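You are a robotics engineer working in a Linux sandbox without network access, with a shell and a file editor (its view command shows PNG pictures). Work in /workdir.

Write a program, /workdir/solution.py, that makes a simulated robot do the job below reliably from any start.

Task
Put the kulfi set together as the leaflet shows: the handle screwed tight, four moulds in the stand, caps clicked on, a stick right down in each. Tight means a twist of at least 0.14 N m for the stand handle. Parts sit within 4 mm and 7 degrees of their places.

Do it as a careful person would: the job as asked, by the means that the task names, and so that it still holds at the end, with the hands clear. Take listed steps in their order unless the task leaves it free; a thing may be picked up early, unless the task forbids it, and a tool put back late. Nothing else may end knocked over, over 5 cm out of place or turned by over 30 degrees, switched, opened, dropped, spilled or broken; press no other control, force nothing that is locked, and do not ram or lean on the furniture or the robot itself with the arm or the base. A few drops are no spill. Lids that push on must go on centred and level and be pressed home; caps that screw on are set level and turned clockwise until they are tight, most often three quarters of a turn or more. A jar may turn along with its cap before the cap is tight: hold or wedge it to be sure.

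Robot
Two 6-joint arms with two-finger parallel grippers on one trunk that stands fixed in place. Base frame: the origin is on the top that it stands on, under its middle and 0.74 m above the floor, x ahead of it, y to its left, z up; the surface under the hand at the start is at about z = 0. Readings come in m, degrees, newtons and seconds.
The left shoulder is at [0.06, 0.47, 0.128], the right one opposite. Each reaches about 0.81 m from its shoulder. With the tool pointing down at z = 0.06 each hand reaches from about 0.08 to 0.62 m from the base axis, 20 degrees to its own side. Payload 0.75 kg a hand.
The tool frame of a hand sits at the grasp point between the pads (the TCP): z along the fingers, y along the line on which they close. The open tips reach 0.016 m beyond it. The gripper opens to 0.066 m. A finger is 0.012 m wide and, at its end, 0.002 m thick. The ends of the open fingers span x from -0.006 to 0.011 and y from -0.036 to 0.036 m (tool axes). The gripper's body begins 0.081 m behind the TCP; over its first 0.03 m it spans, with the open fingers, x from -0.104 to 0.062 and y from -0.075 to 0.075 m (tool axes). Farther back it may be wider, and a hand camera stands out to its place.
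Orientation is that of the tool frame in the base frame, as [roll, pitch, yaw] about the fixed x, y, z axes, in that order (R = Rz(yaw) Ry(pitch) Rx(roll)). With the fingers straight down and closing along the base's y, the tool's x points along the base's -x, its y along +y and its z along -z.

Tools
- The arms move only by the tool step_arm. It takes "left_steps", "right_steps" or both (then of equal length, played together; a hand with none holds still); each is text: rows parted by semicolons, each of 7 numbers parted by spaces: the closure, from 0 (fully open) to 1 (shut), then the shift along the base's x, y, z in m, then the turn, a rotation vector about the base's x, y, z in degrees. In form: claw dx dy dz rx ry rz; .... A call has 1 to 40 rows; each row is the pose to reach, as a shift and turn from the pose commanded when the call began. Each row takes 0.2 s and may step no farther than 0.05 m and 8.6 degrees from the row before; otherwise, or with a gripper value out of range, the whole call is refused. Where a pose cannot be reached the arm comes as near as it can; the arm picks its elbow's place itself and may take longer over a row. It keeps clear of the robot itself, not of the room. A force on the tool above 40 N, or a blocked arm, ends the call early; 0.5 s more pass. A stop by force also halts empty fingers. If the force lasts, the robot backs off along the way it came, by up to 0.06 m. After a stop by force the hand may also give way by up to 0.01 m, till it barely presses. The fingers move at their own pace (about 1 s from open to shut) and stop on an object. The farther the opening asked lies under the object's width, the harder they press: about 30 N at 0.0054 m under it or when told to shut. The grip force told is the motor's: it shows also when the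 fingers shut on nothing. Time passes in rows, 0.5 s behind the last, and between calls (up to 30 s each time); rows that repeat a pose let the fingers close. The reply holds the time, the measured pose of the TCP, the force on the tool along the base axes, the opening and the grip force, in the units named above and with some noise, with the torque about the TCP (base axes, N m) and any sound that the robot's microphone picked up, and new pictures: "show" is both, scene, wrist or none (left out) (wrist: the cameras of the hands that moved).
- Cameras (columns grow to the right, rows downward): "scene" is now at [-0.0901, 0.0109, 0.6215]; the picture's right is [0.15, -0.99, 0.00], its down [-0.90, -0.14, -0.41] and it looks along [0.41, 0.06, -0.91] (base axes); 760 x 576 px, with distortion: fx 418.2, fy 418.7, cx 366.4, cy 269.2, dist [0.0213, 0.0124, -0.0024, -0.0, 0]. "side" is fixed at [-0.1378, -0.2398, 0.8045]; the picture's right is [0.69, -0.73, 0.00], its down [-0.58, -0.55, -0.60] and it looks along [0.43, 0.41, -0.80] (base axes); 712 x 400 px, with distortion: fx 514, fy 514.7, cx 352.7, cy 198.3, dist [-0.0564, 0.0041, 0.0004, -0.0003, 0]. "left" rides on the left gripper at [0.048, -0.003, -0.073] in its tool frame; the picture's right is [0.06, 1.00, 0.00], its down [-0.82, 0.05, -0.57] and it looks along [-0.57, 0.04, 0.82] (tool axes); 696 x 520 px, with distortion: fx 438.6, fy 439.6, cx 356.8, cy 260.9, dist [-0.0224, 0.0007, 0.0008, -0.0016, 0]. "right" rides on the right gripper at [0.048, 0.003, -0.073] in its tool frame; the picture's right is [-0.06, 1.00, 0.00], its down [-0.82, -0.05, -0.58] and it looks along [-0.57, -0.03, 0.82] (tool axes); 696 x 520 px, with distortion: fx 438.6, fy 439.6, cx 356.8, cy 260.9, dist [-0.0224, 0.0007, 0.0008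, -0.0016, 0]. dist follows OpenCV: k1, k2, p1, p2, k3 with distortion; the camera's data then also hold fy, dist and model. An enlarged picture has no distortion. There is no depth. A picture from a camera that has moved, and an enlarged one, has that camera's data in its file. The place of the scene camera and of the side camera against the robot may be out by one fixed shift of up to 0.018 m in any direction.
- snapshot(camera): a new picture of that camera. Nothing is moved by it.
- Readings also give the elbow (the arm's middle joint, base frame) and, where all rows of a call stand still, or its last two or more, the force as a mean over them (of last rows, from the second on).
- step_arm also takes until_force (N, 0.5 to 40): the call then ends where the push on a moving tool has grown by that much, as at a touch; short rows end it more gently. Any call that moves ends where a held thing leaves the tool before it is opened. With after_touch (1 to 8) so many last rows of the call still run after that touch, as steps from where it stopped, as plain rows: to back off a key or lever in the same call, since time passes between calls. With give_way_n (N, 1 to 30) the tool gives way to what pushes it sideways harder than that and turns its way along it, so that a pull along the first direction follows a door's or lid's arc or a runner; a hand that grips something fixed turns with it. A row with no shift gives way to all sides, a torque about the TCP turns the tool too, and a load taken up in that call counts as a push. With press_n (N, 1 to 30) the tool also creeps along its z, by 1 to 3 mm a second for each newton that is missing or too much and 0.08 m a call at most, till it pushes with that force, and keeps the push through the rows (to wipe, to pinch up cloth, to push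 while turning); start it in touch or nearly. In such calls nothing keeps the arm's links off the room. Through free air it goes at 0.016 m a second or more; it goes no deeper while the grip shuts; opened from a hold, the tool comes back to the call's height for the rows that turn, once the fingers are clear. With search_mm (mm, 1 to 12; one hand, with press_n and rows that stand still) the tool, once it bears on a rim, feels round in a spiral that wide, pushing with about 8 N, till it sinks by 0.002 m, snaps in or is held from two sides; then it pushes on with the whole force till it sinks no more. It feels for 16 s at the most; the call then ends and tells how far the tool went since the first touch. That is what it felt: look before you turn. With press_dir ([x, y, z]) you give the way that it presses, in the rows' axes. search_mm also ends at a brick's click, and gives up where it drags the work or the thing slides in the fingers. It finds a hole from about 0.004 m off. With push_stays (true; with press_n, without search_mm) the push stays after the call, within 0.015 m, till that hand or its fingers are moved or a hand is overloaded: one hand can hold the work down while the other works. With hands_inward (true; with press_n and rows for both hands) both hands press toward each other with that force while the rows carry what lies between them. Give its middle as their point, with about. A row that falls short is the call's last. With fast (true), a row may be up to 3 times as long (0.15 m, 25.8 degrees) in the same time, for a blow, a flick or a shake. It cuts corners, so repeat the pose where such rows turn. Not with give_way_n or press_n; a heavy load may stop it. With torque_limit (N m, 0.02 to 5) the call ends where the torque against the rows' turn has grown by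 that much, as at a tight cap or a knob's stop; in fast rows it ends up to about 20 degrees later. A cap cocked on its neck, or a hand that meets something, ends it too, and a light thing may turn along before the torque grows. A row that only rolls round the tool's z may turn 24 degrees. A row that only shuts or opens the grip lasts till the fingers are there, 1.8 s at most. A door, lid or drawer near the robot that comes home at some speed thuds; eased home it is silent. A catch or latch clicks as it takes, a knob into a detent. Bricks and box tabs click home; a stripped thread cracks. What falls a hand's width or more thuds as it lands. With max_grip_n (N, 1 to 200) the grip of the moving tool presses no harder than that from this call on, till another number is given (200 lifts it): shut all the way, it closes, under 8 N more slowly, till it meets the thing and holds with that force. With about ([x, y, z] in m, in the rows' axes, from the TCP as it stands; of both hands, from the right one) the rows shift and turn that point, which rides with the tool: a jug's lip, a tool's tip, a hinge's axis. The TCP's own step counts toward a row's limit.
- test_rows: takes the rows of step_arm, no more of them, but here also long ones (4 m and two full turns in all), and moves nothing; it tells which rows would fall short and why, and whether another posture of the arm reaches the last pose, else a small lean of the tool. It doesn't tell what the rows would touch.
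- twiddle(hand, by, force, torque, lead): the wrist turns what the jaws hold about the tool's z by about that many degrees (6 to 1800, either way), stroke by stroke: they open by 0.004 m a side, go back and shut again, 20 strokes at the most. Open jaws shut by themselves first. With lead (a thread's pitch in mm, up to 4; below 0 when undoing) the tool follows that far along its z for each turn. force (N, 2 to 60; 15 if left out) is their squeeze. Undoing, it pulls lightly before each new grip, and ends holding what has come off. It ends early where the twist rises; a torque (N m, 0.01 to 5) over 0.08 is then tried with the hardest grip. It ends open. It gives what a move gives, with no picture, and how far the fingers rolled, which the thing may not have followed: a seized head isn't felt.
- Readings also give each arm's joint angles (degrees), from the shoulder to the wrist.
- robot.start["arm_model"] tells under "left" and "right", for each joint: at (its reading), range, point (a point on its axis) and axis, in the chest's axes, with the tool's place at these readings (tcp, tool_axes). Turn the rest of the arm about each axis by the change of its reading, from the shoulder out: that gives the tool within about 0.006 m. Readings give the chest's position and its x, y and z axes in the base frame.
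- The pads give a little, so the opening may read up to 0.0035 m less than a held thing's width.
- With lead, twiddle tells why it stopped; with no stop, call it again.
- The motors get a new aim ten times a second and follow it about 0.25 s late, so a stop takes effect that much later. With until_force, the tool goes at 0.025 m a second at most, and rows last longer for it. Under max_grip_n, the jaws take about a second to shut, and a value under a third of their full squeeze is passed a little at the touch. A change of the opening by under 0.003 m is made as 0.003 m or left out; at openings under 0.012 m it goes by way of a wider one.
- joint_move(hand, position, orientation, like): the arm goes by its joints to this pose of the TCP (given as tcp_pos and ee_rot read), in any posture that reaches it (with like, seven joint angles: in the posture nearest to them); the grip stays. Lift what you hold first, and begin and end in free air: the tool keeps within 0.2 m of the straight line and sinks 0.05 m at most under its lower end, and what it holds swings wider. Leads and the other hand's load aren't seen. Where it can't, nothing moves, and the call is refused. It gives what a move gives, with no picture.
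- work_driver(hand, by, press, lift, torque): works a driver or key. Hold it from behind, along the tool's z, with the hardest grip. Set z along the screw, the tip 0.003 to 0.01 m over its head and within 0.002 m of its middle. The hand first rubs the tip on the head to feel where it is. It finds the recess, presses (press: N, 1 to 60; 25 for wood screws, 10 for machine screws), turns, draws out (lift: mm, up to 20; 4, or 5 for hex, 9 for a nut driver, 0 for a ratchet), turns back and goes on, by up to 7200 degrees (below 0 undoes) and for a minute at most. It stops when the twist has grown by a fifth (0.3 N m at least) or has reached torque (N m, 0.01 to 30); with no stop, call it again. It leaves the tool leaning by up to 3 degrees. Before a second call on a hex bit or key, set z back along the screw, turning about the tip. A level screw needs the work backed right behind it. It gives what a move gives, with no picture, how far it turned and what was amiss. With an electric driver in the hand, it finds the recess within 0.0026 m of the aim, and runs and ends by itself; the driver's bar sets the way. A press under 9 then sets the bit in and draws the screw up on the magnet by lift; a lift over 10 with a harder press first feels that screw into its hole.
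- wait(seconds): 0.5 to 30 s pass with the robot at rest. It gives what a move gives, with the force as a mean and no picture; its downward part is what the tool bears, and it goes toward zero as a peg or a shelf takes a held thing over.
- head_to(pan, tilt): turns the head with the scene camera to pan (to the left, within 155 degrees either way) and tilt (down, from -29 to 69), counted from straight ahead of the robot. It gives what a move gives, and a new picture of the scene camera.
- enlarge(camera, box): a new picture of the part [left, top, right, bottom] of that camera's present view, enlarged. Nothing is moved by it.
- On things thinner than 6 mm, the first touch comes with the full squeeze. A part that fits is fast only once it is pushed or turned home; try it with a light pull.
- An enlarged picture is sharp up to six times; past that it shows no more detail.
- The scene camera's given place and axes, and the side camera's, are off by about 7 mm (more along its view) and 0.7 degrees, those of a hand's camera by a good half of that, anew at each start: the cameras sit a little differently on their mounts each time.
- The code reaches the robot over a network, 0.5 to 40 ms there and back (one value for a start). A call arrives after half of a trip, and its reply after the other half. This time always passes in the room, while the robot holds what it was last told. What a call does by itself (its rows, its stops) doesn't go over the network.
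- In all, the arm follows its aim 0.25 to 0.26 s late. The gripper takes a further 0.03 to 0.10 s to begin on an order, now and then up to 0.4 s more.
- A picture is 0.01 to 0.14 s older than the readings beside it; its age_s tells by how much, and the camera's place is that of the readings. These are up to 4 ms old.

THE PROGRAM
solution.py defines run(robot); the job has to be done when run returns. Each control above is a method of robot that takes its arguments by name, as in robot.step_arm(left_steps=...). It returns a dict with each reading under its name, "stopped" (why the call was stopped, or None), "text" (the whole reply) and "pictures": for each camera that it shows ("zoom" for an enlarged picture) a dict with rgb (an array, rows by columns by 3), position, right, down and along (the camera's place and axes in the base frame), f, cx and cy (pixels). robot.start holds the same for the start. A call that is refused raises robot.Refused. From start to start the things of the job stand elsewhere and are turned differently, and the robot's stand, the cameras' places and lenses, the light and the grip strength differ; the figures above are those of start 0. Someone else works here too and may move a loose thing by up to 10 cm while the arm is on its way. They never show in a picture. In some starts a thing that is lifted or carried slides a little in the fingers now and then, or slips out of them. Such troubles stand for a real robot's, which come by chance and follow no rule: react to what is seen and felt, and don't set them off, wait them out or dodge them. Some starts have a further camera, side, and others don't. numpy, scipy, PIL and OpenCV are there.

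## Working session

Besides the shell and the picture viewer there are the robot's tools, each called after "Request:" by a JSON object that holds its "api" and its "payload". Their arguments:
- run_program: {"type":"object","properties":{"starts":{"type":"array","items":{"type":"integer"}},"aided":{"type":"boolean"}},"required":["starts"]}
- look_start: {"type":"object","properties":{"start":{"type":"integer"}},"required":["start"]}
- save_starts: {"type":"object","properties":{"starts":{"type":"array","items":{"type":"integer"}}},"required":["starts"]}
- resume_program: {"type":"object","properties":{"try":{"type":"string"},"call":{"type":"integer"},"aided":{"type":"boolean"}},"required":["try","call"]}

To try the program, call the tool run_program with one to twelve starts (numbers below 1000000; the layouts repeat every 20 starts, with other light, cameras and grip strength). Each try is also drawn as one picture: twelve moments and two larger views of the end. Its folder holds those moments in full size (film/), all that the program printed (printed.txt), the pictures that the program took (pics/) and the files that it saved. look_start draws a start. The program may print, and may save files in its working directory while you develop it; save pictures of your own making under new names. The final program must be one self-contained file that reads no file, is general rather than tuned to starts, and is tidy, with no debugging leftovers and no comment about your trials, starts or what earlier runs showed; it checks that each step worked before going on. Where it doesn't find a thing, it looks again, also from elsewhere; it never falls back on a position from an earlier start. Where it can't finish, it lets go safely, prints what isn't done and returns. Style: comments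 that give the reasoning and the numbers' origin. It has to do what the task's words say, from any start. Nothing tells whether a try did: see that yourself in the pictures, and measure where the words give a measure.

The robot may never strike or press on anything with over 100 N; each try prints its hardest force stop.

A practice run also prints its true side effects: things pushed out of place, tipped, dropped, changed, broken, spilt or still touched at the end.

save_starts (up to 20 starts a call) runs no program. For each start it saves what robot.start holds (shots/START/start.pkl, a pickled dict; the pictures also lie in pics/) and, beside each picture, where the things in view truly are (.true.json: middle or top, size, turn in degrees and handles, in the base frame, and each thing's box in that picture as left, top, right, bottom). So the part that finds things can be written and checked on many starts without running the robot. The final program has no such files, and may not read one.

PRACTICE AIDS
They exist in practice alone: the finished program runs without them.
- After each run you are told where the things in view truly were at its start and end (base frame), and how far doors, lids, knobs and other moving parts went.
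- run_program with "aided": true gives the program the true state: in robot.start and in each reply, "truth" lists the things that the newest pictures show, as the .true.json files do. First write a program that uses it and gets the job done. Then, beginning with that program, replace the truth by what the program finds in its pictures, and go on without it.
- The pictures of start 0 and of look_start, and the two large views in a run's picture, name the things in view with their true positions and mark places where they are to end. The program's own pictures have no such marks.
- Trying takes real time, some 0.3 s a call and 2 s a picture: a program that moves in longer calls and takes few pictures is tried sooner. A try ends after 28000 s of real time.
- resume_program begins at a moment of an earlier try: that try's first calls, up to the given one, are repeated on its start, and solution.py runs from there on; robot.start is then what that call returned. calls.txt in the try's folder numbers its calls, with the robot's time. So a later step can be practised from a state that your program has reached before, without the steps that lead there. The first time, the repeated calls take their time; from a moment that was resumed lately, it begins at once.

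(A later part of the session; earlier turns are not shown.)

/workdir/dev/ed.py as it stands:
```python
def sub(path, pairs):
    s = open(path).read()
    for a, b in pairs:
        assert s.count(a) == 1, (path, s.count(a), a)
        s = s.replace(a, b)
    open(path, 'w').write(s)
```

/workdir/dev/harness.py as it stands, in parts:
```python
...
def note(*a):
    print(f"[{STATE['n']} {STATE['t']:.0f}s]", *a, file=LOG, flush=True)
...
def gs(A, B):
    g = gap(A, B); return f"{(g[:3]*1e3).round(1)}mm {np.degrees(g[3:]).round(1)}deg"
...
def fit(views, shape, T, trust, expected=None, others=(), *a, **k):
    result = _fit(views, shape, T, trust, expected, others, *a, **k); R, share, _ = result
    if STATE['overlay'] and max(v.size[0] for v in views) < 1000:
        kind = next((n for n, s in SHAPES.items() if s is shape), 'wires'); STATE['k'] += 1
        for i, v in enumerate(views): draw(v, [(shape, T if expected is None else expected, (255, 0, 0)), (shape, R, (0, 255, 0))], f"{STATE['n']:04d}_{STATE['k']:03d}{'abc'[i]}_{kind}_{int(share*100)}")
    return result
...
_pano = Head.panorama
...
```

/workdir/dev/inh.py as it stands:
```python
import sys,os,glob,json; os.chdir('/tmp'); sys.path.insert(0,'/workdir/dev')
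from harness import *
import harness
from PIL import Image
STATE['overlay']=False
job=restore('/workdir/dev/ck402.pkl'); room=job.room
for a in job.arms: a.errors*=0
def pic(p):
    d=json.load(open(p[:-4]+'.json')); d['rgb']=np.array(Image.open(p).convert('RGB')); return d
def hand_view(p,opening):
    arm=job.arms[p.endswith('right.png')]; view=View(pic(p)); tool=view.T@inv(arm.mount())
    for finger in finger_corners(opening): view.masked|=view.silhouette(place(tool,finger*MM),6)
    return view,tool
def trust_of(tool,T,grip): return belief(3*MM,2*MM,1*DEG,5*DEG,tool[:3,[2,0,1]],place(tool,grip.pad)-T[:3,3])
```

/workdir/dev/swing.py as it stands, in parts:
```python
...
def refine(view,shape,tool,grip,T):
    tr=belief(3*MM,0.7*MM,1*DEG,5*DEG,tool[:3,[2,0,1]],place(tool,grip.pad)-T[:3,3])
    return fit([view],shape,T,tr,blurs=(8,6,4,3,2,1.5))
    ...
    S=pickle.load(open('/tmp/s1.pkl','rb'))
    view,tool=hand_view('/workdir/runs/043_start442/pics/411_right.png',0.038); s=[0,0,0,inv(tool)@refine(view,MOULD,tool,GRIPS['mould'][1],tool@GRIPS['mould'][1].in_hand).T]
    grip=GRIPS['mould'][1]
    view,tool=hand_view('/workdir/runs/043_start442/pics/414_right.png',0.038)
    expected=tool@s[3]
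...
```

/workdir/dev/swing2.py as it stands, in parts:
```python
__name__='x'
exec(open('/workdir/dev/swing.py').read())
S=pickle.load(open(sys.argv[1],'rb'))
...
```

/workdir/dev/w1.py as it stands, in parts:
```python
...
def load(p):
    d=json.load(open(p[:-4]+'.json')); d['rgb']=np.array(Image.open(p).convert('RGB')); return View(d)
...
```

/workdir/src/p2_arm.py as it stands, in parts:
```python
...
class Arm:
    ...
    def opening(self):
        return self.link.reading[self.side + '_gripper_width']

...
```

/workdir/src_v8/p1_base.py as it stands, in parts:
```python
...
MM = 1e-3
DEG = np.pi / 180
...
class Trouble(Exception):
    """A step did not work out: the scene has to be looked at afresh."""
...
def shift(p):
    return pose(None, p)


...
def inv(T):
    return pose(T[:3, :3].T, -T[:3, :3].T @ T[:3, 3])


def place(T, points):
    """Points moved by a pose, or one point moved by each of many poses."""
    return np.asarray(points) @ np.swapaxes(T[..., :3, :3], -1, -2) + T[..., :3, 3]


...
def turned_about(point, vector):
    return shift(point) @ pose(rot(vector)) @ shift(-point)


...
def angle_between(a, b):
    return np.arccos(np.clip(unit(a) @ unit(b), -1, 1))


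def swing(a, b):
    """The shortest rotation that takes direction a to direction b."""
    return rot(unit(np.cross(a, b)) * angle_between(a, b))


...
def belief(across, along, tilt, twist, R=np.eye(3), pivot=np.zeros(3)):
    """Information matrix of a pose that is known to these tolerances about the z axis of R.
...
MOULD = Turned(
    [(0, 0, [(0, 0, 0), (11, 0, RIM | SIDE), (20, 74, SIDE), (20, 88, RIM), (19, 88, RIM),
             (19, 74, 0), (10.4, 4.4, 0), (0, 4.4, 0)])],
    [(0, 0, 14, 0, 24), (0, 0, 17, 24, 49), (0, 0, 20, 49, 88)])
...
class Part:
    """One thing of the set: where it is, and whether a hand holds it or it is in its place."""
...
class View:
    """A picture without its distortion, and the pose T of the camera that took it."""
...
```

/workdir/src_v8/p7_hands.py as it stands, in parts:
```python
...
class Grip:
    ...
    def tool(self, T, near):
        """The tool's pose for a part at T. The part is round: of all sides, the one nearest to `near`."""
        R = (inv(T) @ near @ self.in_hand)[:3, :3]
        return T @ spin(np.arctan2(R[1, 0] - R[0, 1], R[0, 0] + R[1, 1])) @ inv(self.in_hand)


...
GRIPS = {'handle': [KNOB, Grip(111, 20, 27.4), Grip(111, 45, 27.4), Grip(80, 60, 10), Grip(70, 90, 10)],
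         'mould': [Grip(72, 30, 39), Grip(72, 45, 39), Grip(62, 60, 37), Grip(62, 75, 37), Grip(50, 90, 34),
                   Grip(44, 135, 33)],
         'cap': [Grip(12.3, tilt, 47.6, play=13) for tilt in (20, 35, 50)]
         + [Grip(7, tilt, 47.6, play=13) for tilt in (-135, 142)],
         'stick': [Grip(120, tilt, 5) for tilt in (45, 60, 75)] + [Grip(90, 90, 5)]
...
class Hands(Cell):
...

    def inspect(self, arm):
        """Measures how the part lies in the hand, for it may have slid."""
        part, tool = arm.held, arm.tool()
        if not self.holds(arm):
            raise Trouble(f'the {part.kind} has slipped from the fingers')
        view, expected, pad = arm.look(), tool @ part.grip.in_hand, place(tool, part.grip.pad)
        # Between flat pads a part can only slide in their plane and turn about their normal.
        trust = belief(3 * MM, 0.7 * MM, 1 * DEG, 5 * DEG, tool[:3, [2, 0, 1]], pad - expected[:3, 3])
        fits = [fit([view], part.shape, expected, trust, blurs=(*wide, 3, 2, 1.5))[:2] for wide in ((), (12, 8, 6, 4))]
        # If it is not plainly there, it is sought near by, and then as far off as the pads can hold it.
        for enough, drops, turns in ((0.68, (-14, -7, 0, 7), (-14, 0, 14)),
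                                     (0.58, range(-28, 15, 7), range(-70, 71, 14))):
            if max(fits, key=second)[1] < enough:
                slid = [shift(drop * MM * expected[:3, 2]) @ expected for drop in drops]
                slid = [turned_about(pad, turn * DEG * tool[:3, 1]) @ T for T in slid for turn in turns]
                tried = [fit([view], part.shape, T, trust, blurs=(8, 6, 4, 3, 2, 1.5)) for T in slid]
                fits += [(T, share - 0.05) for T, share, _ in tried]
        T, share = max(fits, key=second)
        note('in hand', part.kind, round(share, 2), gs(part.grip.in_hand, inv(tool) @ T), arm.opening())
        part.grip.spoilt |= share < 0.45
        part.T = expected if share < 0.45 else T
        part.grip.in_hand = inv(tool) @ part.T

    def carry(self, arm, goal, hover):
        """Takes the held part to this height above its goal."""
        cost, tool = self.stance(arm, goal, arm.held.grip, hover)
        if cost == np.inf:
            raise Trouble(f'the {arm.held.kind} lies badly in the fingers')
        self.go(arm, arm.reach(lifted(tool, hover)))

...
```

```bash
cd /workdir; P=runs/043_start442/pics; python3 mont.py /tmp/m1.png 4 480 $P/430_right.png $P/43[3-8]_zoom.png $P/442_left.png $P/449_right.png $P/453_right.png $P/457_right.png runs/043_start442/film/11_1470s.png; cat src/p3_room.py
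```

```text
# ---------------------------------------------------------------------------------------------
# The room: what stands where, and ways round it
# ---------------------------------------------------------------------------------------------

TRUNK = np.array([[-0.125, -0.045, 0], [0.045, 0.045, 0.7]])    # the trunk leans back inside this box
FOOT = 0.105                                                    # the radius of an arm's foot
GRID = 10 * MM
WIDE = 15 * MM                                                  # room kept on the way between places
# The table stands in a corner, under a shelf. The arms keep within the width that they need at
# rest, below the head, and so little beyond the leaflet's middle that they miss the wall behind it.
FARTHEST_ASIDE, HIGHEST, PAST_LEAFLET = 0.65, 0.63, 0.1


class Room:
    def __init__(self, arms):
        self.arms = arms
        self.at_rest = {arm: arm.balls(arm.rest_posture(), OPEN) for arm in arms}
        self.parts = []
        self.stand = None
        self.random = np.random.default_rng(0)

    def all(self, kind):
        return [part for part in self.parts if part.kind == kind]

    def trays(self):
        return self.all('cap tray') + self.all('mould tray')

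    def besides(self, *parts):
        return [part for part in self.parts if part not in parts]

    def other(self, arm):
        return next(a for a in self.arms if a is not arm)

    # -- the stand and what is on it

    def seated(self):
        return [part for part in self.parts if part.seat is not None]

    def on_seat(self, kind, seat):
        return next((part for part in self.all(kind) if part.seat == seat), None)

    def free_seats(self, kind):
        """The moulds come after the handle; a cap needs a mould under it, and a stick a cap."""
        if kind == 'mould' and not self.on_seat('handle', 0):
            return []
        under = {'cap': 'mould', 'stick': 'cap'}.get(kind)
        return [seat for seat in range(len(SEATS.get(kind, ())))
                if not self.on_seat(kind, seat) and (not under or self.on_seat(under, seat))]

    def seat_pose(self, kind, seat):
        return self.stand.T @ shift(np.array(SEATS[kind][seat]) * MM)

    def seat_of(self, part):
        seats = (seat for seat in self.free_seats(part.kind) if part.sits_on(self.seat_pose(part.kind, seat)))
        return next(seats, None)

    def askew(self, kind):
        """For each free seat, how a part may stick in it: a mould beside its socket, a cap on one side."""
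        if kind not in ('mould', 'cap'):
            return []
        pivot = (48 if kind == 'mould' else 5) * MM * Z
        return [[lifted(self.seat_pose(kind, seat), 5 * MM) @ spin(heading * DEG) @ turned_about(pivot, tilt * DEG * X)
                 for heading in range(0, 360, 30) for tilt in (12, 23)] for seat in self.free_seats(kind)]

    def holders(self, kind):
        """The poses that the trays' cradles, holes and peg give to the parts in them."""
        if kind == 'mould':
            return [tray.T @ shift([x * MM, y * MM, 0]) @ lying(30) @ shift(-MOULD.middle)
                    for tray in self.all('mould tray') for x, y in CRADLES]
        return [tray.T @ shift([x * MM, y * MM, 4 * MM])
                for tray in self.all('cap tray') for x, y in {'stick': HOLES, 'handle': [PEG]}.get(kind, ())]

    def move_stand(self, T):
        move = T @ inv(self.stand.T)
        for part in [self.stand, *self.seated()]:
            part.T = move @ part.T

    def assembly(self):
        """The stand with all that is on it, as one shape."""
        pieces = [(STAND, (0, 0, 0))] + [(part.shape, SEATS[part.kind][part.seat]) for part in self.seated()]
        return Turned([(x + dx, y + dy, [(r, z + dz, flag) for r, z, flag in profile])
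                       for shape, (dx, dy, dz) in pieces for x, y, profile in shape.solids],
                      np.concatenate([shape.bulk / MM + (dx, dy, 0, dz, dz) for shape, (dx, dy, dz) in pieces]))

    # -- clearance

    def ground(self):
        """A grid of the spots within reach where a thing could lie: on the table or on a tray's floor."""
        spots = GRID * np.array(list(itertools.product(range(7, 66), range(-60, 61), [0])))
        spots = spots[cdist(spots[:, :2], [arm.shoulder[:2] for arm in self.arms]).min(axis=1) > FOOT + 2 * GRID]
        for tray in self.trays():
            floor = tray.shape.high[0]
            spots[(np.abs(place(inv(tray.T), spots)) < floor).all(axis=1), 2] = floor[2]
        for leaflet in self.all('leaflet'):
            behind, aside, _ = place(inv(on_table(leaflet.T)), spots).T
            spots = spots[(behind < 0) | (np.abs(aside) > LEAFLET.high[0, 1])]
        return spots

    def distance(self, points, spare=(), table=True):
        """From each point to the nearest thing or wall, or to the table; beyond 0.11 m all is one."""
        back = min((leaflet.centre()[0] + PAST_LEAFLET for leaflet in self.all('leaflet')), default=np.inf)
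        nearest = np.minimum(outside(*np.moveaxis(np.maximum(TRUNK[0] - points, points - TRUNK[1]), -1, 0)),
                             ((back, FARTHEST_ASIDE, HIGHEST) - np.abs(points)).min(axis=-1)).clip(max=0.11)
        if table:
            nearest = np.minimum(nearest, points[..., 2])
        for part in self.besides(*spare):
            near = np.linalg.norm(points - part.centre(), axis=-1) - part.shape.size < nearest
            if near.any() and not part.arm:
                nearest[near] = np.minimum(nearest[near], part.shape.distance(place(inv(part.T), points[near])))
        return nearest

    def rests(self, kind):
        """Poses for a part at a few places on the bare table, with room round them and near to both arms."""
        spots = self.ground()
        spots = spots[(spots[:, 2] == 0) & (spots[:, 0] > 0.115)]
        merit = (4 * self.distance(spots + 10 * MM * Z, table=False).clip(max=0.075)
                 - cdist(spots, [arm.shoulder for arm in self.arms]).max(axis=1))
        chosen = []
        for _ in range(3):
            chosen.append(spots[merit.argmax()])
            merit[np.linalg.norm(spots - chosen[-1], axis=1) < 60 * MM] = -np.inf
        return [shift(spot - place(T, SHAPES[kind].middle) * (1, 1, 0)) @ T
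                for spot in chosen for T in each_way(RESTS[kind], range(0, 360, 30))]

    def could_rest(self, part, T):
        """Whether the part stands, or lies with both its halves on something, and is not a tray's rim."""
        skin = place(T, part.shape.skin)
        for tray in self.trays():
            rim = place(tray.T, tray.shape.edges(None, 4 * MM)[0])
            if np.median(cdist(skin, rim).min(axis=1)) < 7 * MM:
                return False
        borne, upper = self.distance(skin, [part]) < 6 * MM, part.shape.skin[:, 2] > part.shape.middle[2]
        return borne.any() if abs(T[2, 2]) > 0.8 else borne[upper].any() and borne[~upper].any()

    def gaps(self, arm, path, opening=None, spare=(), now=True):
        """How near each ball of the arm comes to anything at each row of a path.

        For a move that is made `now`, the load counts too, and the other arm isn't taken to be at rest.
        """
        path = np.atleast_2d(path)
        centres, radii = arm.balls(path, arm.opening() if opening is None else opening)
        if arm.held and now:
            T = arm.tool(path) @ arm.held.grip.in_hand
            skin = np.einsum('nij,mj->nmi', T[:, :3, :3], arm.held.shape.skin) + T[:, None, :3, 3]
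            centres, radii = np.concatenate([skin, centres], axis=1), np.r_[np.zeros(skin.shape[1]), radii]
        apart = self.distance(centres, spare)
        # The hand also has to miss its own arm's foot and shoulder, and all of it the other arm.
        hand = centres[:, :-LIMB_BALLS]
        from_axis = np.linalg.norm(hand[..., :2] - arm.shoulder[:2], axis=-1)
        for radius, top in ((FOOT, 0.07), (0.065, 0.17)):
            apart[:, :-LIMB_BALLS] = np.minimum(apart[:, :-LIMB_BALLS], outside(from_axis - radius, hand[..., 2] - top))
        other = self.other(arm)
        theirs, their_radii = other.balls(other.joints(), other.opening()) if now else self.at_rest[other]
        between = (cdist(centres.reshape(-1, 3), theirs[0]) - their_radii).min(axis=1)
        return np.minimum(apart, between.reshape(apart.shape)) - radii

    def clearance(self, arm, path, opening=None):
        return self.gaps(arm, path, opening).min(axis=1)

    def rate(self, arm, poses, opening, spare=()):
        """The cost of going straight from pose to pose: infinite if it can't be done, low if roomy."""
        lines = []
        for A, B in zip(poses, poses[1:]):
            lines.append(arm.solve_line(A, B, 2 + int(np.linalg.norm(gap(A, B)[:3]) / (25 * MM))))
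            if lines[-1] is None:
                return np.inf
        path = np.concatenate(lines)
        gaps = self.gaps(arm, path, opening, spare, now=False)
        if gaps.min() < -0.5 * MM:
            return np.inf
        reserve = np.minimum(path - arm.low, arm.high - path).min(axis=0)
        return 0.3 * np.exp(-gaps.min(axis=0) / (5 * MM)).sum() + 2 * np.exp(-reserve / (12 * DEG)).sum()

    def route(self, arm, goal, margin=WIDE):
        """Corners of a way in straight joint moves to the goal: the shortest among random ones."""
        ends = np.array([arm.joints(), goal])
        tight = np.minimum(self.clearance(arm, ends) - 1.5 * MM, margin)
        reach = np.array([0.55, 0.55, 0.45, 0.2, 0.25, 0.11])   # m of the hand's travel per radian, at most

        def free(a, b):
            path = np.linspace(a, b, int(np.linalg.norm((b - a) * reach) / (12 * MM)) + 2)
            # Near an end that is itself in a tight spot, less room has to do.
            from_ends = np.linalg.norm((path[:, None] - ends) * reach, axis=2)
            return (self.clearance(arm, path) >= np.minimum((tight + 0.1 * from_ends).min(axis=1), margin)).all()

        # Most ways lead up and over, or in towards the shoulder: these postures are tried first.
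        raised = [arm.solve(shift(inwards * (arm.shoulder - T[:3, 3]) * (1, 1, 0) + height * Z) @ T)
                  for T in arm.tool(ends) for height in (0.04, 0.08, 0.13) for inwards in (0, 0.2)]
        nodes = ends
        seeds = np.array([*ends, arm.rest_posture()] + [q for q in raised if q is not None])
        for spread in (0, 0.03, 0.06, 0.1, 0.2):
            extra = seeds[2:]
            if spread:
                a, b = self.random.choice(seeds, (2, 60))
                extra = a + self.random.uniform(-0.3, 1.3, (60, 1)).clip(0, 1) * (b - a)
                extra += self.random.normal(size=(60, 6)) * spread / np.maximum(reach, 0.3)
            extra = extra.clip(arm.low, arm.high)
            nodes = np.r_[nodes, extra[self.clearance(arm, extra) > 1.2 * margin]]
            cost = cdist(nodes * reach, nodes * reach) + 0.1
            checked = set()
            for _ in range(200):
                before = dijkstra(cost, indices=0, return_predecessors=True)[1]
                if before[1] < 0:
                    break
                way = [1]
                while way[0] != 0:
                    way.insert(0, before[way[0]])
                for a, b in zip(way, way[1:]):
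                    if (a, b) not in checked and not free(nodes[a], nodes[b]):
                        cost[a, b] = cost[b, a] = np.inf
                        break
                    checked.add((a, b))
                else:
                    return nodes[way[1:]]
        raise Trouble(f'the {arm.side} arm finds no free way')
```

View /tmp/m1.png

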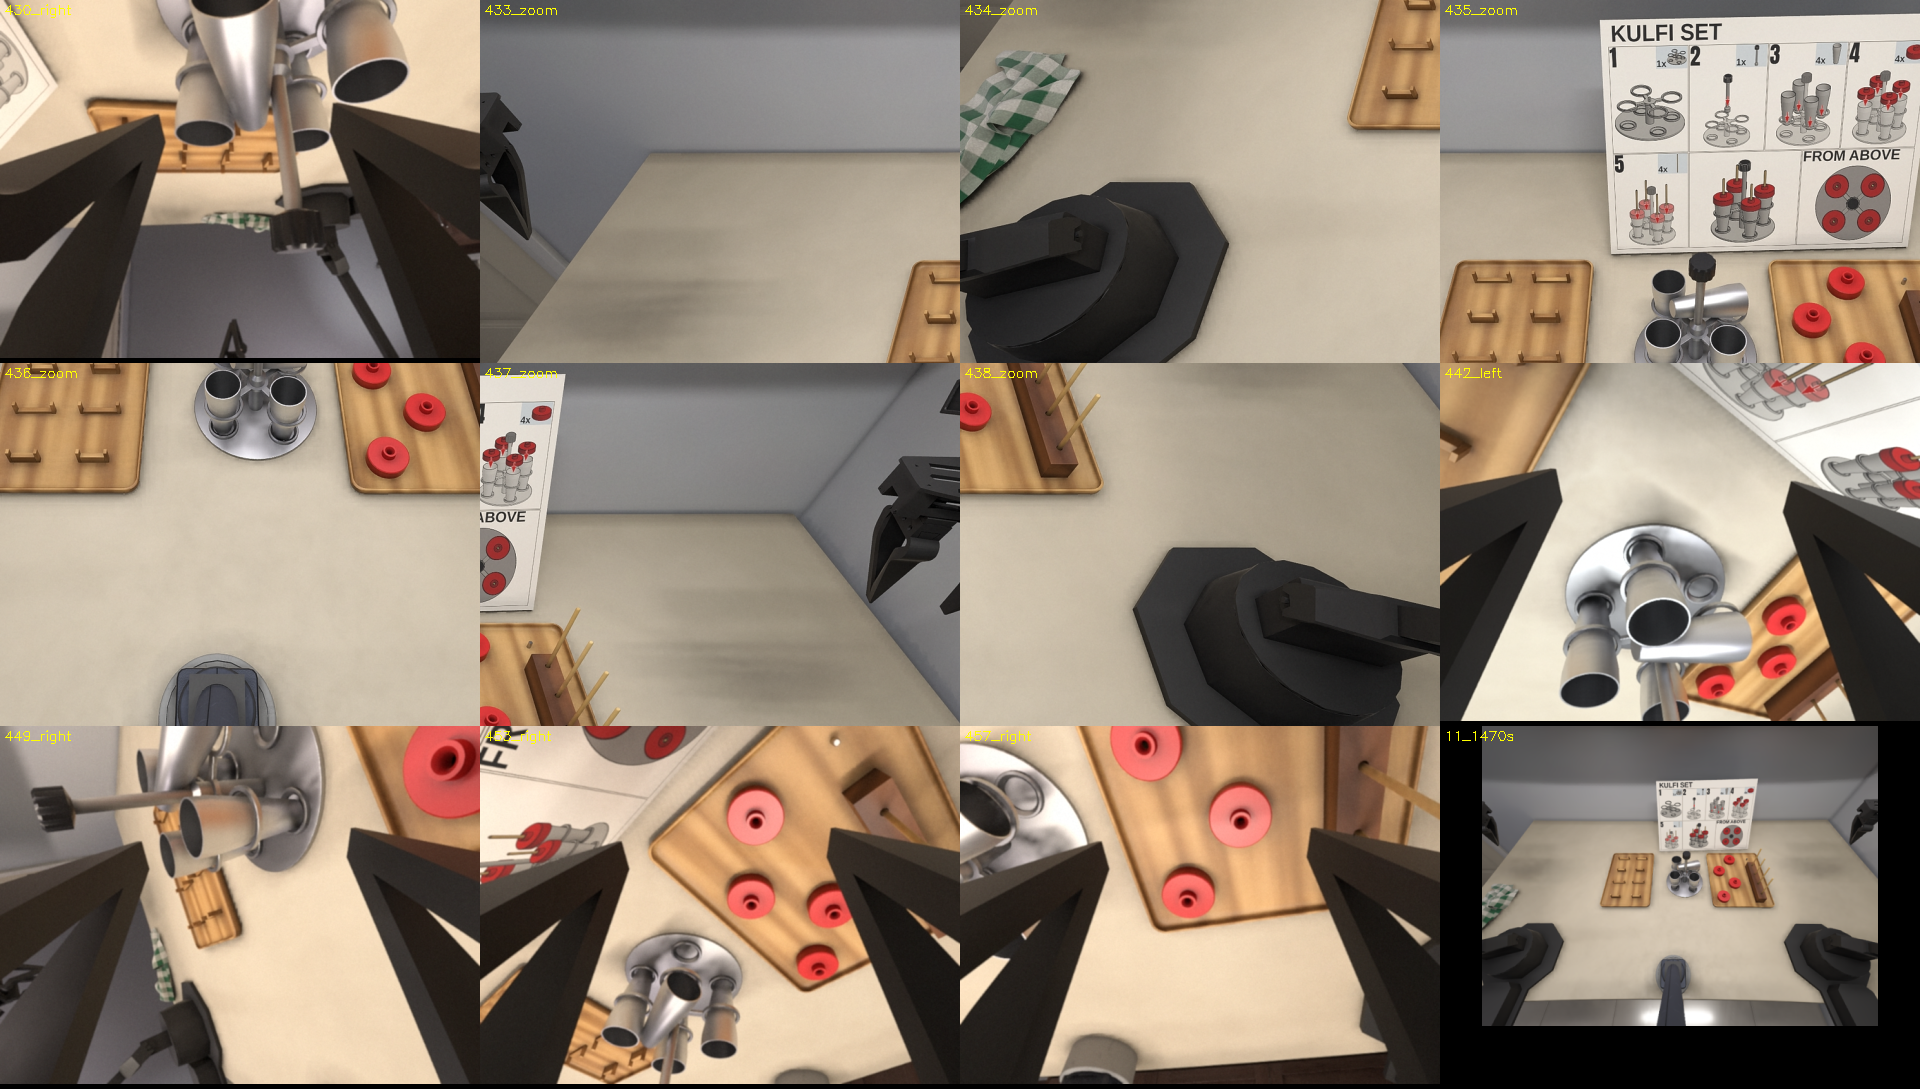

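```bash
cd /workdir; cp -r src src_v9; cat > /tmp/e1.py <<'EOF'
import sys; sys.path.insert(0,'/workdir/dev')
from ed import sub
sub('/workdir/src/p7_hands.py',[
('''        # Between flat pads a part can only slide in their plane and turn about their normal.
        trust = belief(3 * MM, 0.7 * MM, 1 * DEG, 5 * DEG, tool[:3, [2, 0, 1]], pad - expected[:3, 3])
        fits = [fit([view], part.shape, expected, trust, blurs=(*wide, 3, 2, 1.5))[:2] for wide in ((), (12, 8, 6, 4))]
        # If it is not plainly there, it is sought near by, and then as far off as the pads can hold it.
        for enough, drops, turns in ((0.68, (-14, -7, 0, 7), (-14, 0, 14)),
                                     (0.58, range(-28, 15, 7), range(-70, 71, 14))):
            if max(fits, key=second)[1] < enough:
                slid = [shift(drop * MM * expected[:3, 2]) @ expected for drop in drops]
                slid = [turned_about(pad, turn * DEG * tool[:3, 1]) @ T for T in slid for turn in turns]
                tried = [fit([view], part.shape, T, trust, blurs=(8, 6, 4, 3, 2, 1.5)) for T in slid]
                fits += [(T, share - 0.05) for T, share, _ in tried]
        T, share = max(fits, key=second)
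        note('in hand', part.kind, round(share, 2), gs(part.grip.in_hand, inv(tool) @ T), arm.opening())
        part.grip.spoilt |= share < 0.45
        part.T = expected if share < 0.45 else T
        part.grip.in_hand = inv(tool) @ part.T
''','''
        def fitted(T, wide=(8, 6, 4)):
            """Between flat pads a part can only slide in their plane and turn about their normal."""
            trust = belief(3 * MM, 0.7 * MM, 1 * DEG, 5 * DEG, tool[:3, [2, 0, 1]], pad - T[:3, 3])
            return fit([view], part.shape, T, trust, blurs=(*wide, 3, 2, 1.5))

        def sought(drops, turns):
            slid = [shift(drop * MM * expected[:3, 2]) @ expected for drop in drops]
            return [fitted(turned_about(pad, turn * DEG * tool[:3, 1]) @ T) for T in slid for turn in turns]

        plain = max(fitted(expected, ()), fitted(expected, (12, 8, 6, 4)), key=second)
        # If it is not plainly there, it is sought near by; if hardly at all, wherever the pads can hold
        # it, for it may swing right round. A stick looks the same to this camera however it has swung.
        others = sought((-14, -7, 0, 7), (-14, 0, 14)) if plain.share < 0.68 else []
        if plain.share < 0.58 and part.kind != 'stick':
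            likeliest = sorted(sought(range(-28, 15, 7), range(-168, 181, 14)), key=evidence)[-4:]
            others += [fitted(found.T) for found in likeliest]
        T, share = max([plain[:2]] + [(T, share - 0.05) for T, share, _ in others], key=second)
        note('in hand', part.kind, round(share, 2), gs(part.grip.in_hand, inv(tool) @ T), arm.opening())
        part.grip.spoilt |= share < 0.45
        part.T = expected if share < 0.45 else T
        part.grip.in_hand = inv(tool) @ part.T
        # The hand can't simply turn that far with it: the way has to be planned anew.
        if angle_between(part.T[:3, 2], expected[:3, 2]) > 30 * DEG:
            raise Trouble(f'the {part.kind} has swung round in the fingers')
'''),
])
EOF
python3 /tmp/e1.py; cat dev/harness.py | head -80; cat dev/surveys.py; cat src/p4_sense.py | sed -n 1,90p
```

```text
# development harness: loads src/p*.py into this module, adds logging, overlays and checkpoints
import sys, os, glob, pickle, time, json, traceback
for _f in sorted(glob.glob('/workdir/src/p*.py')): exec(compile(open(_f).read(), _f, 'exec'), globals())
np.set_printoptions(suppress=True, linewidth=200, precision=4)
STATE = {'n': 0, 't': 0, 'k': 0, 'truth': {}, 'overlay': True}
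LOG = open('log.txt', 'w') if 'runs' in os.getcwd() or os.environ.get('DEVLOG') else open(os.devnull, 'w')
def note(*a):
    print(f"[{STATE['n']} {STATE['t']:.0f}s]", *a, file=LOG, flush=True)
def ps(T):
    return f"({T[0,3]*1e3:.1f},{T[1,3]*1e3:.1f},{T[2,3]*1e3:.1f}) z({np.degrees(T[0,2]):.1f},{np.degrees(T[1,2]):.1f},{T[2,2]:.2f})"
def gs(A, B):
    g = gap(A, B); return f"{(g[:3]*1e3).round(1)}mm {np.degrees(g[3:]).round(1)}deg"
class Rec:
    def __init__(s, robot): s.r = robot; s.start = robot.start; s.Refused = robot.Refused; s.calls = open('detail.txt', 'w'); s.all = open('all.pkl', 'wb')
    def __getattr__(s, name):
        def call(**k):
            r = getattr(s.r, name)(**k); STATE['n'] += 1; STATE['t'] = r.get('time_s', STATE['t'])
            if r.get('truth'): STATE['truth'] = r['truth']
            pickle.dump((name, k, {a: b for a, b in r.items() if a != 'pictures'}), s.all); s.all.flush()
            side = k.get('hand') or ('left' if 'left_steps' in k else 'right' if 'right_steps' in k else None)
            kk = {a: (b.count(';') + 1 if a.endswith('_steps') else b) for a, b in k.items()}
            extra = [l for l in r.get('text', '').split('\n') if l and not l.startswith(('left_', 'right_', 'time_s', 'chest', 'head pan')) and 'joints allow' not in l]
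            print(STATE['n'], STATE['t'], name, kk, r.get('stopped') or '', *([r[side + x] for x in ('_tcp_pos', '_contact_force', '_ft_torque', '_gripper_width')] if side and 'left_tcp_pos' in r else []), extra if name not in ('snapshot', 'enlarge') else '', file=s.calls, flush=True)
            return r
        return call
def draw(view, items, name=None, crop=True):
    im = np.clip(view.rgb, 0, 255).astype(np.uint8)[..., ::-1].copy(); im[view.masked > 0] //= 2
    for shape, T, colour in items:
        for u, v in view.outline(shape, T)[1]: cv2.circle(im, (int(u * 4), int(v * 4)), 3, colour, -1, cv2.LINE_AA, 2)
    if name: os.makedirs('ov', exist_ok=True); cv2.imwrite(f'ov/{name}.jpg', im)
    return im
_fit = fit
def fit(views, shape, T, trust, expected=None, others=(), *a, **k):
    result = _fit(views, shape, T, trust, expected, others, *a, **k); R, share, _ = result
    if STATE['overlay'] and max(v.size[0] for v in views) < 1000:
        kind = next((n for n, s in SHAPES.items() if s is shape), 'wires'); STATE['k'] += 1
        for i, v in enumerate(views): draw(v, [(shape, T if expected is None else expected, (255, 0, 0)), (shape, R, (0, 255, 0))], f"{STATE['n']:04d}_{STATE['k']:03d}{'abc'[i]}_{kind}_{int(share*100)}")
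    return result
class _P(pickle.Pickler):
    def persistent_id(s, o):
        if isinstance(o, Rec): return 'robot'
        if isinstance(o, (Turned, Wires)): return next((n for n, v in globals().items() if v is o), None)
def _vstate(v): return {**v.__dict__, 'maps': {}, 'rgb': v.rgb.clip(0, 255).astype(np.uint8)}
def _vset(v, d): v.__dict__.update(d); v.rgb = v.rgb.astype(np.float32)
View.__getstate__, View.__setstate__ = _vstate, _vset
def checkpoint(job, name):
    if job.earlier is not None and job.earlier.dtype != np.uint8: job.earlier = job.earlier.clip(0, 255).round().astype(np.uint8)
    gazes, job.gazes = job.gazes, None
    with open(f'ck_{name}.pkl', 'wb') as f: _P(f).dump((job, STATE['n']))
    job.gazes = gazes
    note('checkpoint', name)
def restore(path, robot=None):
    class U(pickle.Unpickler):
        def persistent_load(s, pid): return robot if pid == 'robot' else globals()[pid]
    job, STATE['n'] = U(open(path, 'rb')).load()
    job.__dict__.setdefault('doubts', []); job.gazes = itertools.cycle(GAZES)
    for a in job.arms:
        if not hasattr(a, 'command'): a.command = a.undrooped(a.joints()) + a.slack
    return job
def true_parts(things):
    out = []
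    for t in things:
        kind = {'kulfi stand': 'stand', 'kulfi mould': 'mould', 'mould cap': 'cap', 'kulfi stick': 'stick', 'stand handle': 'handle'}.get(t['name'])
        if not kind: continue
        R = rot(t['yaw'] * DEG * Z) @ rot((-90 * DEG if t['tilt'] > 60 else 0) * X)
        out.append(Part(kind, pose(R, t['centre']) @ shift(-SHAPES[kind].middle)))
    return out

_pano = Head.panorama
def _panorama(self):
    v = _pano(self); n = STATE['n']
    cv2.imwrite(f'pano{n}.png', np.clip(v.rgb[..., ::-1], 0, 255).astype(np.uint8)); pickle.dump((v.f, v.c, v.T), open(f'pano{n}.pkl', 'wb'))
    return v
Head.panorama = _panorama
def compare(c):
    c.link.call('snapshot', camera='scene'); pickle.dump(STATE['truth'], open(f"truth{STATE['n']}.pkl", 'wb'))
    out = []
    for t in true_parts(STATE['truth']):
        P = c.room.all(t.kind)
        d = min(([round(x * 1e3) for x in p.centre() - t.centre()] for p in P), key=np.linalg.norm) if P else None
import sys,glob,os,re
for run in sys.argv[1:]:
    P=sorted(glob.glob(f'runs/{run}/pics/*.png'),key=lambda p:int(os.path.basename(p).split('_')[0]))
    names=[os.path.basename(p)[:-4] for p in P]
    out=[];i=0
    while i<len(names):
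        j=i
        while j<len(names) and names[j].endswith('zoom'): j+=1
        if j-i>=6: out.append(f"{','.join(names[max(0,i-2):i])}|S{names[j-6].split('_')[0]}")
        i=max(j,i+1)
    print(run,' '.join(out)); print(open(f'runs/{run}/printed.txt').read())


# ---------------------------------------------------------------------------------------------
# The head's camera
# ---------------------------------------------------------------------------------------------

GAZES = [(0, 52), (15, 48), (-15, 48), (0, 44)]     # pan and tilt; the first shows all that the arms reach


class Head:
    """Once it has the table in view the head is left alone, so one calibration serves."""

    def __init__(self, link, pan, tilt):
        self.link = link
        self.whole = View(link.call('head_to', pan=pan, tilt=tilt)['pictures']['scene'])

    def enlarged(self, middle, half):
        half = np.minimum(half, self.whole.size / 2)
        middle = np.clip(middle, half, self.whole.size - half)
        box = [int(round(value)) for value in (*(middle - half), *(middle + half))]
        return self.link.call('enlarge', camera='scene', box=box)['pictures']['zoom']

    def close_up(self, point, radius):
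        half = max(radius / self.whole.pixel_size(point), self.whole.size[1] / 12)
        half = half * self.whole.size / self.whole.size[1]
        return View(self.enlarged(self.whole.pixels(point), half), self.whole.T)

    def panorama(self):
        """The table in one sharp picture, pieced together from six enlarged ones."""
        f, size = 2.8 * self.whole.f[0], (self.whole.size * (2.8, 1.8)).astype(int)
        total, weights = 0, 1e-6
        for middle in itertools.product((0.18, 0.5, 0.82), (0.345, 0.655)):
            tile = self.enlarged(middle * self.whole.size, 0.18 * self.whole.size)
            scale = f / tile['f']
            warp = np.c_[scale * np.eye(2), size / 2 - scale * np.array([tile['cx'], tile['cy']])]
            rows, columns = (np.minimum(np.arange(n), np.arange(n)[::-1]) for n in tile['rgb'].shape[:2])
            weight = cv2.warpAffine(np.outer(rows, columns).astype(np.float32), warp, tuple(map(int, size)))[..., None]
            total += weight * cv2.warpAffine(tile['rgb'], warp, tuple(map(int, size)), flags=cv2.INTER_CUBIC)
            weights += weight
        view = View({'rgb': total / weights, 'f': f, 'cx': size[0] / 2, 'cy': size[1] / 2}, self.whole.T)
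        view.masked = weights[..., 0] < 200     # the blank margin and the tiles' outermost pixels
        return view

    def calibrate(self, stand):
        """Moves the camera to where it sees the stand in the place that the arms found for it."""
        view = self.close_up(stand.centre(), 0.1)
        guess = search(view, STAND, [stand.T @ spin(a * DEG) for a in (-3, 0, 3)], 150, level=False)[0]
        trust = belief(15 * MM, 15 * MM, 0.7 * DEG, 0.7 * DEG, pivot=view.T[:3, 3] - stand.T[:3, 3])
        seen, share, _ = fit([view], STAND, guess, trust, expected=stand.T, blurs=(8, 6, 4, 3, 2, 1.5, 1, 1))
        if share < 0.55:
            raise Trouble('the head does not see the stand where the hands saw it')
        self.whole.T = stand.T @ inv(seen) @ self.whole.T


# ---------------------------------------------------------------------------------------------
# Calibration of the arms: the stand, seen from many postures, has to come out in one place
# ---------------------------------------------------------------------------------------------

FINGERTIPS = np.array([4, 0, 10]) * MM
SIGHTING_ERROR = np.repeat([0.4 * MM, 0.15 * DEG], 3)


def viewpoints(room, arm, target, nearest):
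    """Postures that show the target to the hand's camera from all sides, from this far or a bit more."""
    towards, postures = heading_of(target - arm.shoulder), []
    for _ in range(4000):
        heading, tilt, roll, distance = room.random.uniform([-50, 0, -110, nearest], [50, 60, 110, nearest + 0.1])
        R = hand_axes(towards + heading * DEG, tilt * DEG) @ rot(roll * DEG * Z)
        sight = R @ rot(-25 * DEG * Y) @ Z     # passes between the open fingertips
        q = arm.solve(pose(R, target - distance * sight - R @ arm.given_mount[:3, 3]))
        # The arm may not be calibrated yet, so it keeps three times the usual room, and out from behind.
        if sight[2] < -0.5 and q is not None and abs(q[0]) < 110 * DEG and room.clearance(arm, q, OPEN)[0] > 3 * WIDE:
            postures.append(q)
            if len(postures) == 60:
                break
    return np.array(postures)


def most_telling(arm, postures, count):
    """The postures that tell the joints' errors apart best, in the order of the shortest way."""
    if len(postures) < count:
        return postures
    cameras = [arm.true_chain(postures, e)[0] @ arm.mount(e) @ shift(0.2 * Z)
               for e in np.r_[[np.zeros(len(ERROR_SIZES))], np.diag(ERROR_SIZES)]]
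    effects = np.array([[gap(A, B) for A, B in zip(cameras[0], moved)] for moved in cameras[1:]])
    effects = np.r_[effects, np.eye(6)[:, None].repeat(len(postures), axis=1) * 0.05] / SIGHTING_ERROR
    told = np.einsum('inj,knj->nik', effects, effects)
    known, chosen = np.eye(len(effects)), []
    for _ in range(count):
        chosen.append(np.linalg.slogdet(known + told)[1].argmax())
```

```bash
cd /workdir; cat > dev/swing3.py <<'EOF'
__name__='x'
exec(open('/workdir/dev/swing.py').read())
import textwrap,re,types
src=open('/workdir/src_v9/p7_hands.py').read()
old=textwrap.dedent(src[src.index('    def inspect'):src.index('    def carry')]); ns=dict(vars(harness)); exec(old,ns); old_inspect=ns['inspect']
def run(fn,view,tool,kind,grip,expected):
    part=Part(kind,expected); part.grip=copy.copy(grip); part.grip.in_hand=inv(tool)@expected
    arm=types.SimpleNamespace(held=part,tool=lambda:tool,look=lambda:view,opening=lambda:grip.width)
    tr=''
    try: fn(job,arm)
    except Trouble as t: tr='T'
    return part.T,tr+('S' if part.grip.spoilt else '')
def err(T,U): return f"{angle_between(T[:3,2],U[:3,2])/DEG:.0f}d,{np.linalg.norm(T[:3,3]-U[:3,3])/MM:.0f}mm"
if len(sys.argv)<3:
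    grip=GRIPS['mould'][1]
    view,tool=hand_view('/workdir/runs/043_start442/pics/411_right.png',0.038); ih=inv(tool)@refine(view,MOULD,tool,grip,tool@grip.in_hand).T
    view,tool=hand_view('/workdir/runs/043_start442/pics/414_right.png',0.038)
    for fn in (old_inspect,Hands.inspect):
        T,tr=run(fn,view,tool,'mould',grip,tool@ih); print('414',err(T,tool@ih),tr)
S=pickle.load(open(sys.argv[1],'rb')); rng=np.random.default_rng(2); seen=collections.Counter()
for p,kind,gi,in_hand,share,count in S:
    key=(p.split('/')[-3],kind); seen[key]+=1
    if int(os.path.basename(p)[:3])<95 or (kind=='handle' and seen[key]>4) or (kind in('cap','stick') and seen[key]%3): continue
    grip=GRIPS[kind][gi]; view,tool=hand_view(p,grip.width-1*MM); true=tool@in_hand; pad=place(tool,grip.pad)
    line=f'{p[-22:]} {kind}{gi}'
    for d,t in ((rng.uniform(3,12),rng.uniform(-15,15)),(rng.uniform(0,12),rng.choice([-1,1])*rng.uniform(25,140))):
        U=turned_about(pad,t*DEG*tool[:3,1])@true; U=shift(d*MM*U[:3,2])@U
        line+=f' | {d:.0f},{t:.0f}:'
        for fn in (old_inspect,Hands.inspect):
            T,tr=run(fn,view,tool,kind,grip,U); line+=f' {err(T,true)}{tr}'
    print(line,flush=True)
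EOF
(timeout 300 python3 dev/swing3.py /tmp/s1.pkl > /tmp/o1.txt 2>&1 &) ; timeout 300 python3 dev/swing3.py /tmp/s2.pkl x > /tmp/o2.txt 2>&1; cat /tmp/o1.txt /tmp/o2.txt
```

```text
414 9d,22mm 
414 132d,143mm T
t440/pics/129_left.png handle0 | 5,-6: 21d,41mm 23d,42mm | 10,-94: 38d,72mm 2d,5mmT
t440/pics/132_left.png handle0 | 10,-9: 23d,42mm 25d,46mm | 1,-57: 57d,106mm 57d,106mm
t440/pics/134_left.png handle0 | 9,2: 0d,0mm 2d,1mm | 2,102: 158d,219mm 67d,124mmT
t440/pics/143_left.png handle0 | 7,4: 1d,3mm 1d,3mm | 12,-104: 33d,63mm 62d,116mmT
t440/pics/303_left.png mould3 | 7,-9: 1d,0mm 0d,0mm | 4,127: 124d,88mm 0d,0mmT
t440/pics/306_left.png mould3 | 10,-5: 0d,0mm 0d,0mm | 11,79: 2d,2mm 0d,0mmT
t440/pics/336_left.png mould2 | 9,-12: 0d,0mm 0d,0mm | 1,127: 127d,109mmS 0d,0mmT
t440/pics/339_left.png mould2 | 9,10: 8d,12mm 8d,12mm | 8,-72: 1d,0mm 2d,1mmT
t440/pics/366_left.png mould2 | 8,3: 1d,1mm 1d,1mm | 10,-128: 128d,101mmS 2d,1mmT
t440/pics/369_left.png mould2 | 9,10: 10d,12mm 10d,12mm | 6,-105: 33d,34mm 2d,1mmT
t440/pics/395_left.png mould2 | 6,1: 5d,4mm 5d,4mm | 3,-29: 17d,16mm 17d,16mm
t440/pics/398_left.png mould2 | 9,-1: 1d,2mm 0d,1mm | 11,-121: 121d,99mmS 0d,1mmT
t440/pics/535_left.png cap0 | 6,14: 0d,0mm 0d,0mm | 7,-72: 0d,0mm 0d,0mmT
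t440/pics/582_left.png cap1 | 5,-10: 0d,0mm 0d,0mm | 2,94: 54d,13mm 0d,0mmT
t440/pics/593_left.png cap1 | 4,-14: 0d,0mm 0d,0mm | 10,-77: 0d,0mm 0d,0mmT
t440/pics/742_left.png stick0 | 7,4: 4d,10mm 4d,10mm | 6,-133: 158d,214mm 133d,214mmS
443/pics/101_right.png handle2 | 5,-6: 9d,15mm 9d,15mm | 10,-94: 22d,38mm 9d,15mmT
t443/pics/130_left.png handle0 | 10,-9: 0d,0mm 38d,70mm | 1,-57: 44d,83mm 41d,78mm
t443/pics/207_left.png handle0 | 9,2: 1d,2mm 1d,2mm | 2,102: 102d,172mmS 0d,0mmT
t443/pics/231_left.png handle0 | 7,4: 1d,3mm 1d,3mm | 12,-104: 35d,65mm 0d,0mmT
t443/pics/297_left.png mould3 | 7,-9: 0d,0mm 0d,0mm | 4,127: 127d,105mmS 0d,0mmT
t443/pics/301_left.png mould3 | 10,-5: 4d,6mm 4d,6mm | 11,79: 2d,3mm 3d,6mmT
t443/pics/328_left.png mould3 | 9,-12: 0d,0mm 0d,0mm | 1,127: 127d,110mmS 0d,0mmT
t443/pics/331_left.png mould3 | 9,10: 5d,4mm 5d,4mm | 8,-72: 1d,1mm 1d,1mmT
t443/pics/362_left.png mould2 | 8,3: 4d,6mm 4d,6mm | 10,-128: 128d,102mmS 3d,5mmT
t443/pics/389_left.png mould2 | 9,10: 0d,0mm 0d,0mm | 6,-105: 105d,92mmS 0d,0mmT
t443/pics/393_left.png mould2 | 6,1: 1d,1mm 0d,0mm | 3,-29: 1d,1mm 0d,0mm
443/pics/480_right.png cap1 | 9,-1: 0d,0mm 0d,0mm | 11,-121: 179d,16mm 0d,0mmT
t443/pics/528_left.png cap0 | 6,14: 0d,0mm 0d,0mm | 7,-72: 0d,0mm 0d,0mmT
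t443/pics/542_left.png cap0 | 5,-10: 0d,0mm 0d,0mm | 2,94: 85d,16mm 0d,0mmT
443/pics/639_right.png stick0 | 4,-14: 10d,18mm 10d,18mm | 10,-77: 8d,22mm 77d,141mmS
443/pics/676_right.png stick0 | 7,4: 2d,7mm 2d,7mm | 6,-133: 133d,211mmS 133d,211mmS
443/pics/737_right.png stick6 | 10,2: 2d,10mm 2d,10mm | 7,-136: 135d,158mm 135d,158mm
443/pics/750_right.png stick0 | 5,6: 5d,10mm 5d,10mm | 7,30: 24d,45mm 24d,45mm
445/pics/098_right.png handle2 | 6,13: 8d,12mm 8d,12mm | 9,-59: 9d,14mm 8d,12mmT
445/pics/101_right.png handle2 | 3,10: 0d,0mm 0d,0mm | 1,-32: 12d,19mm 0d,0mmT
t445/pics/131_left.png handle0 | 12,-2: 0d,0mm 0d,0mm | 4,-70: 29d,52mm 0d,0mmT
t445/pics/135_left.png handle0 | 6,1: 0d,0mm 0d,0mm | 0,-42: 32d,58mm 30d,54mm
t445/pics/315_left.png mould3 | 5,-2: 1d,1mm 1d,1mm | 4,-58: 1d,1mm 1d,0mmT
t445/pics/319_left.png mould2 | 11,14: 0d,0mm 0d,0mm | 1,49: 1d,1mm 0d,0mmT
t445/pics/346_left.png mould3 | 8,8: 1d,1mm 1d,1mm | 1,78: 2d,2mm 0d,0mmT
t445/pics/349_left.png mould2 | 9,12: 5d,4mm 5d,4mm | 10,-116: 116d,95mmS 5d,4mmT
t445/pics/380_left.png mould2 | 3,14: 1d,1mm 1d,1mm | 7,54: 1d,0mm 0d,0mmT
t445/pics/383_left.png mould2 | 9,-3: 1d,4mm 1d,4mm | 5,-118: 118d,102mmS 0d,0mmT
t445/pics/410_left.png mould2 | 10,1: 0d,0mm 0d,0mm | 10,-137: 137d,106mmS 0d,0mmT
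t445/pics/414_left.png mould3 | 8,14: 1d,1mm 1d,1mm | 1,-127: 127d,109mmS 1d,1mmT
t445/pics/455_left.png cap0 | 8,6: 0d,0mm 0d,0mm | 2,-58: 0d,0mm 0d,0mmT
t445/pics/549_left.png cap0 | 4,-15: 0d,0mm 0d,0mm | 11,102: 86d,17mm 0d,0mmT
445/pics/599_right.png cap2 | 5,-7: 0d,0mm 0d,0mm | 6,39: 0d,0mm 0d,0mmT
445/pics/612_right.png cap2 | 12,13: 0d,0mm 0d,0mm | 3,99: 173d,17mm 0d,0mmT
t445/pics/698_left.png stick0 | 6,6: 4d,9mm 4d,9mm | 1,93: 27d,51mm 93d,173mmS
445/pics/735_right.png stick4 | 9,6: 5d,10mm 5d,10mm | 11,-53: 33d,64mm 33d,63mm
```

```bash
cd /workdir; cat > /tmp/e2.py <<'EOF'
import sys; sys.path.insert(0,'/workdir/dev')
from ed import sub
sub('/workdir/src/p7_hands.py',[
('''        plain = max(fitted(expected, ()), fitted(expected, (12, 8, 6, 4)), key=second)
        # If it is not plainly there, it is sought near by; if hardly at all, wherever the pads can hold
        # it, for it may swing right round. A stick looks the same to this camera however it has swung.
        others = sought((-14, -7, 0, 7), (-14, 0, 14)) if plain.share < 0.68 else []
        if plain.share < 0.58 and part.kind != 'stick':
            likeliest = sorted(sought(range(-28, 15, 7), range(-168, 181, 14)), key=evidence)[-4:]
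            others += [fitted(found.T) for found in likeliest]
        T, share = max([plain[:2]] + [(T, share - 0.05) for T, share, _ in others], key=second)
''','''        plain = max(fitted(expected, ()), fitted(expected, (12, 8, 6, 4)), key=second)
        fits = [plain[:2]]
        # If it is not plainly there, it is sought near by; if hardly at all, wherever the pads can hold
        # it, for it may swing right round. The wider the search, the more edges it finds by chance.
        if plain.share < 0.68:
            fits += [(T, share - 0.05) for T, share, _ in sought((-14, -7, 0, 7), (-14, 0, 14))]
        if plain.share < 0.58 and part.kind != 'stick':     # this camera can't see how a stick has swung
            likeliest = sorted(sought(range(-28, 15, 7), range(-168, 181, 14)), key=evidence)[-4:]
            fits += [(T, share - 0.1) for T, share, _ in (fitted(found.T) for found in likeliest)]
        T, share = max(fits, key=second)
'''),
])
EOF
python3 /tmp/e2.py
cat > dev/across.py <<'EOF'
exec(open('/workdir/dev/inh.py').read())
import time
def pano(run,n):
    tiles=iter([pic(f'/workdir/runs/{run}/pics/{k:03d}_zoom.png') for k in range(n,n+6)])
    first_=pic(f'/workdir/runs/{run}/pics/{n:03d}_zoom.png'); h=job.head
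    h.whole=View(pic(sorted(glob.glob(f'/workdir/runs/{run}/pics/*_scene.png'))[1])); h.enlarged=lambda m,s: next(tiles)
    return harness._pano(h)
if __name__=='__main__':
    v=pano('043_start442',433); cv2.imwrite('/tmp/p.png',v.rgb[...,::-1].clip(0,255).astype(np.uint8)); print(v.size,v.T)
EOF
(timeout 300 python3 dev/swing3.py /tmp/s2.pkl > /tmp/o2.txt 2>&1 &); python3 dev/across.py; python3 dev/surveys.py 043_start442 | head -1; ls runs/043_start442/pics/*scene.png; sleep 75;  grep -v 'mould\|cap\|stick' /tmp/o2.txt
```

```text
[2128 1036] [[ 0.0007 -0.7881  0.6155 -0.0688]
 [-1.     -0.0005  0.0004  0.0001]
 [-0.     -0.6155 -0.7881  0.6408]
 [ 0.      0.      0.      1.    ]]
043_start442 000_side,006_scene|S008 067_right,071_right|S077 224_right,244_right|S248 415_zoom,430_right|S433 470_right,474_right|S478 516_right,521_right|S524 549_right,553_right|S557 581_right,588_left|S591 667_left,671_left|S674 683_left,687_left|S690 712_left,717_left|S720 729_right,734_right|S737 746_right,750_right|S753
runs/043_start442/pics/000_scene.png
runs/043_start442/pics/006_scene.png
414 9d,22mm 
414 132d,143mm T
443/pics/101_right.png handle2 | 5,-6: 9d,15mm 9d,15mm | 10,-94: 22d,38mm 9d,15mmT
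t443/pics/130_left.png handle0 | 10,-9: 0d,0mm 0d,0mm | 1,-57: 44d,83mm 41d,78mm
t443/pics/207_left.png handle0 | 9,2: 1d,2mm 1d,2mm | 2,102: 102d,172mmS 0d,0mmT
t443/pics/231_left.png handle0 | 7,4: 1d,3mm 1d,3mm | 12,-104: 35d,65mm 0d,0mmT
```

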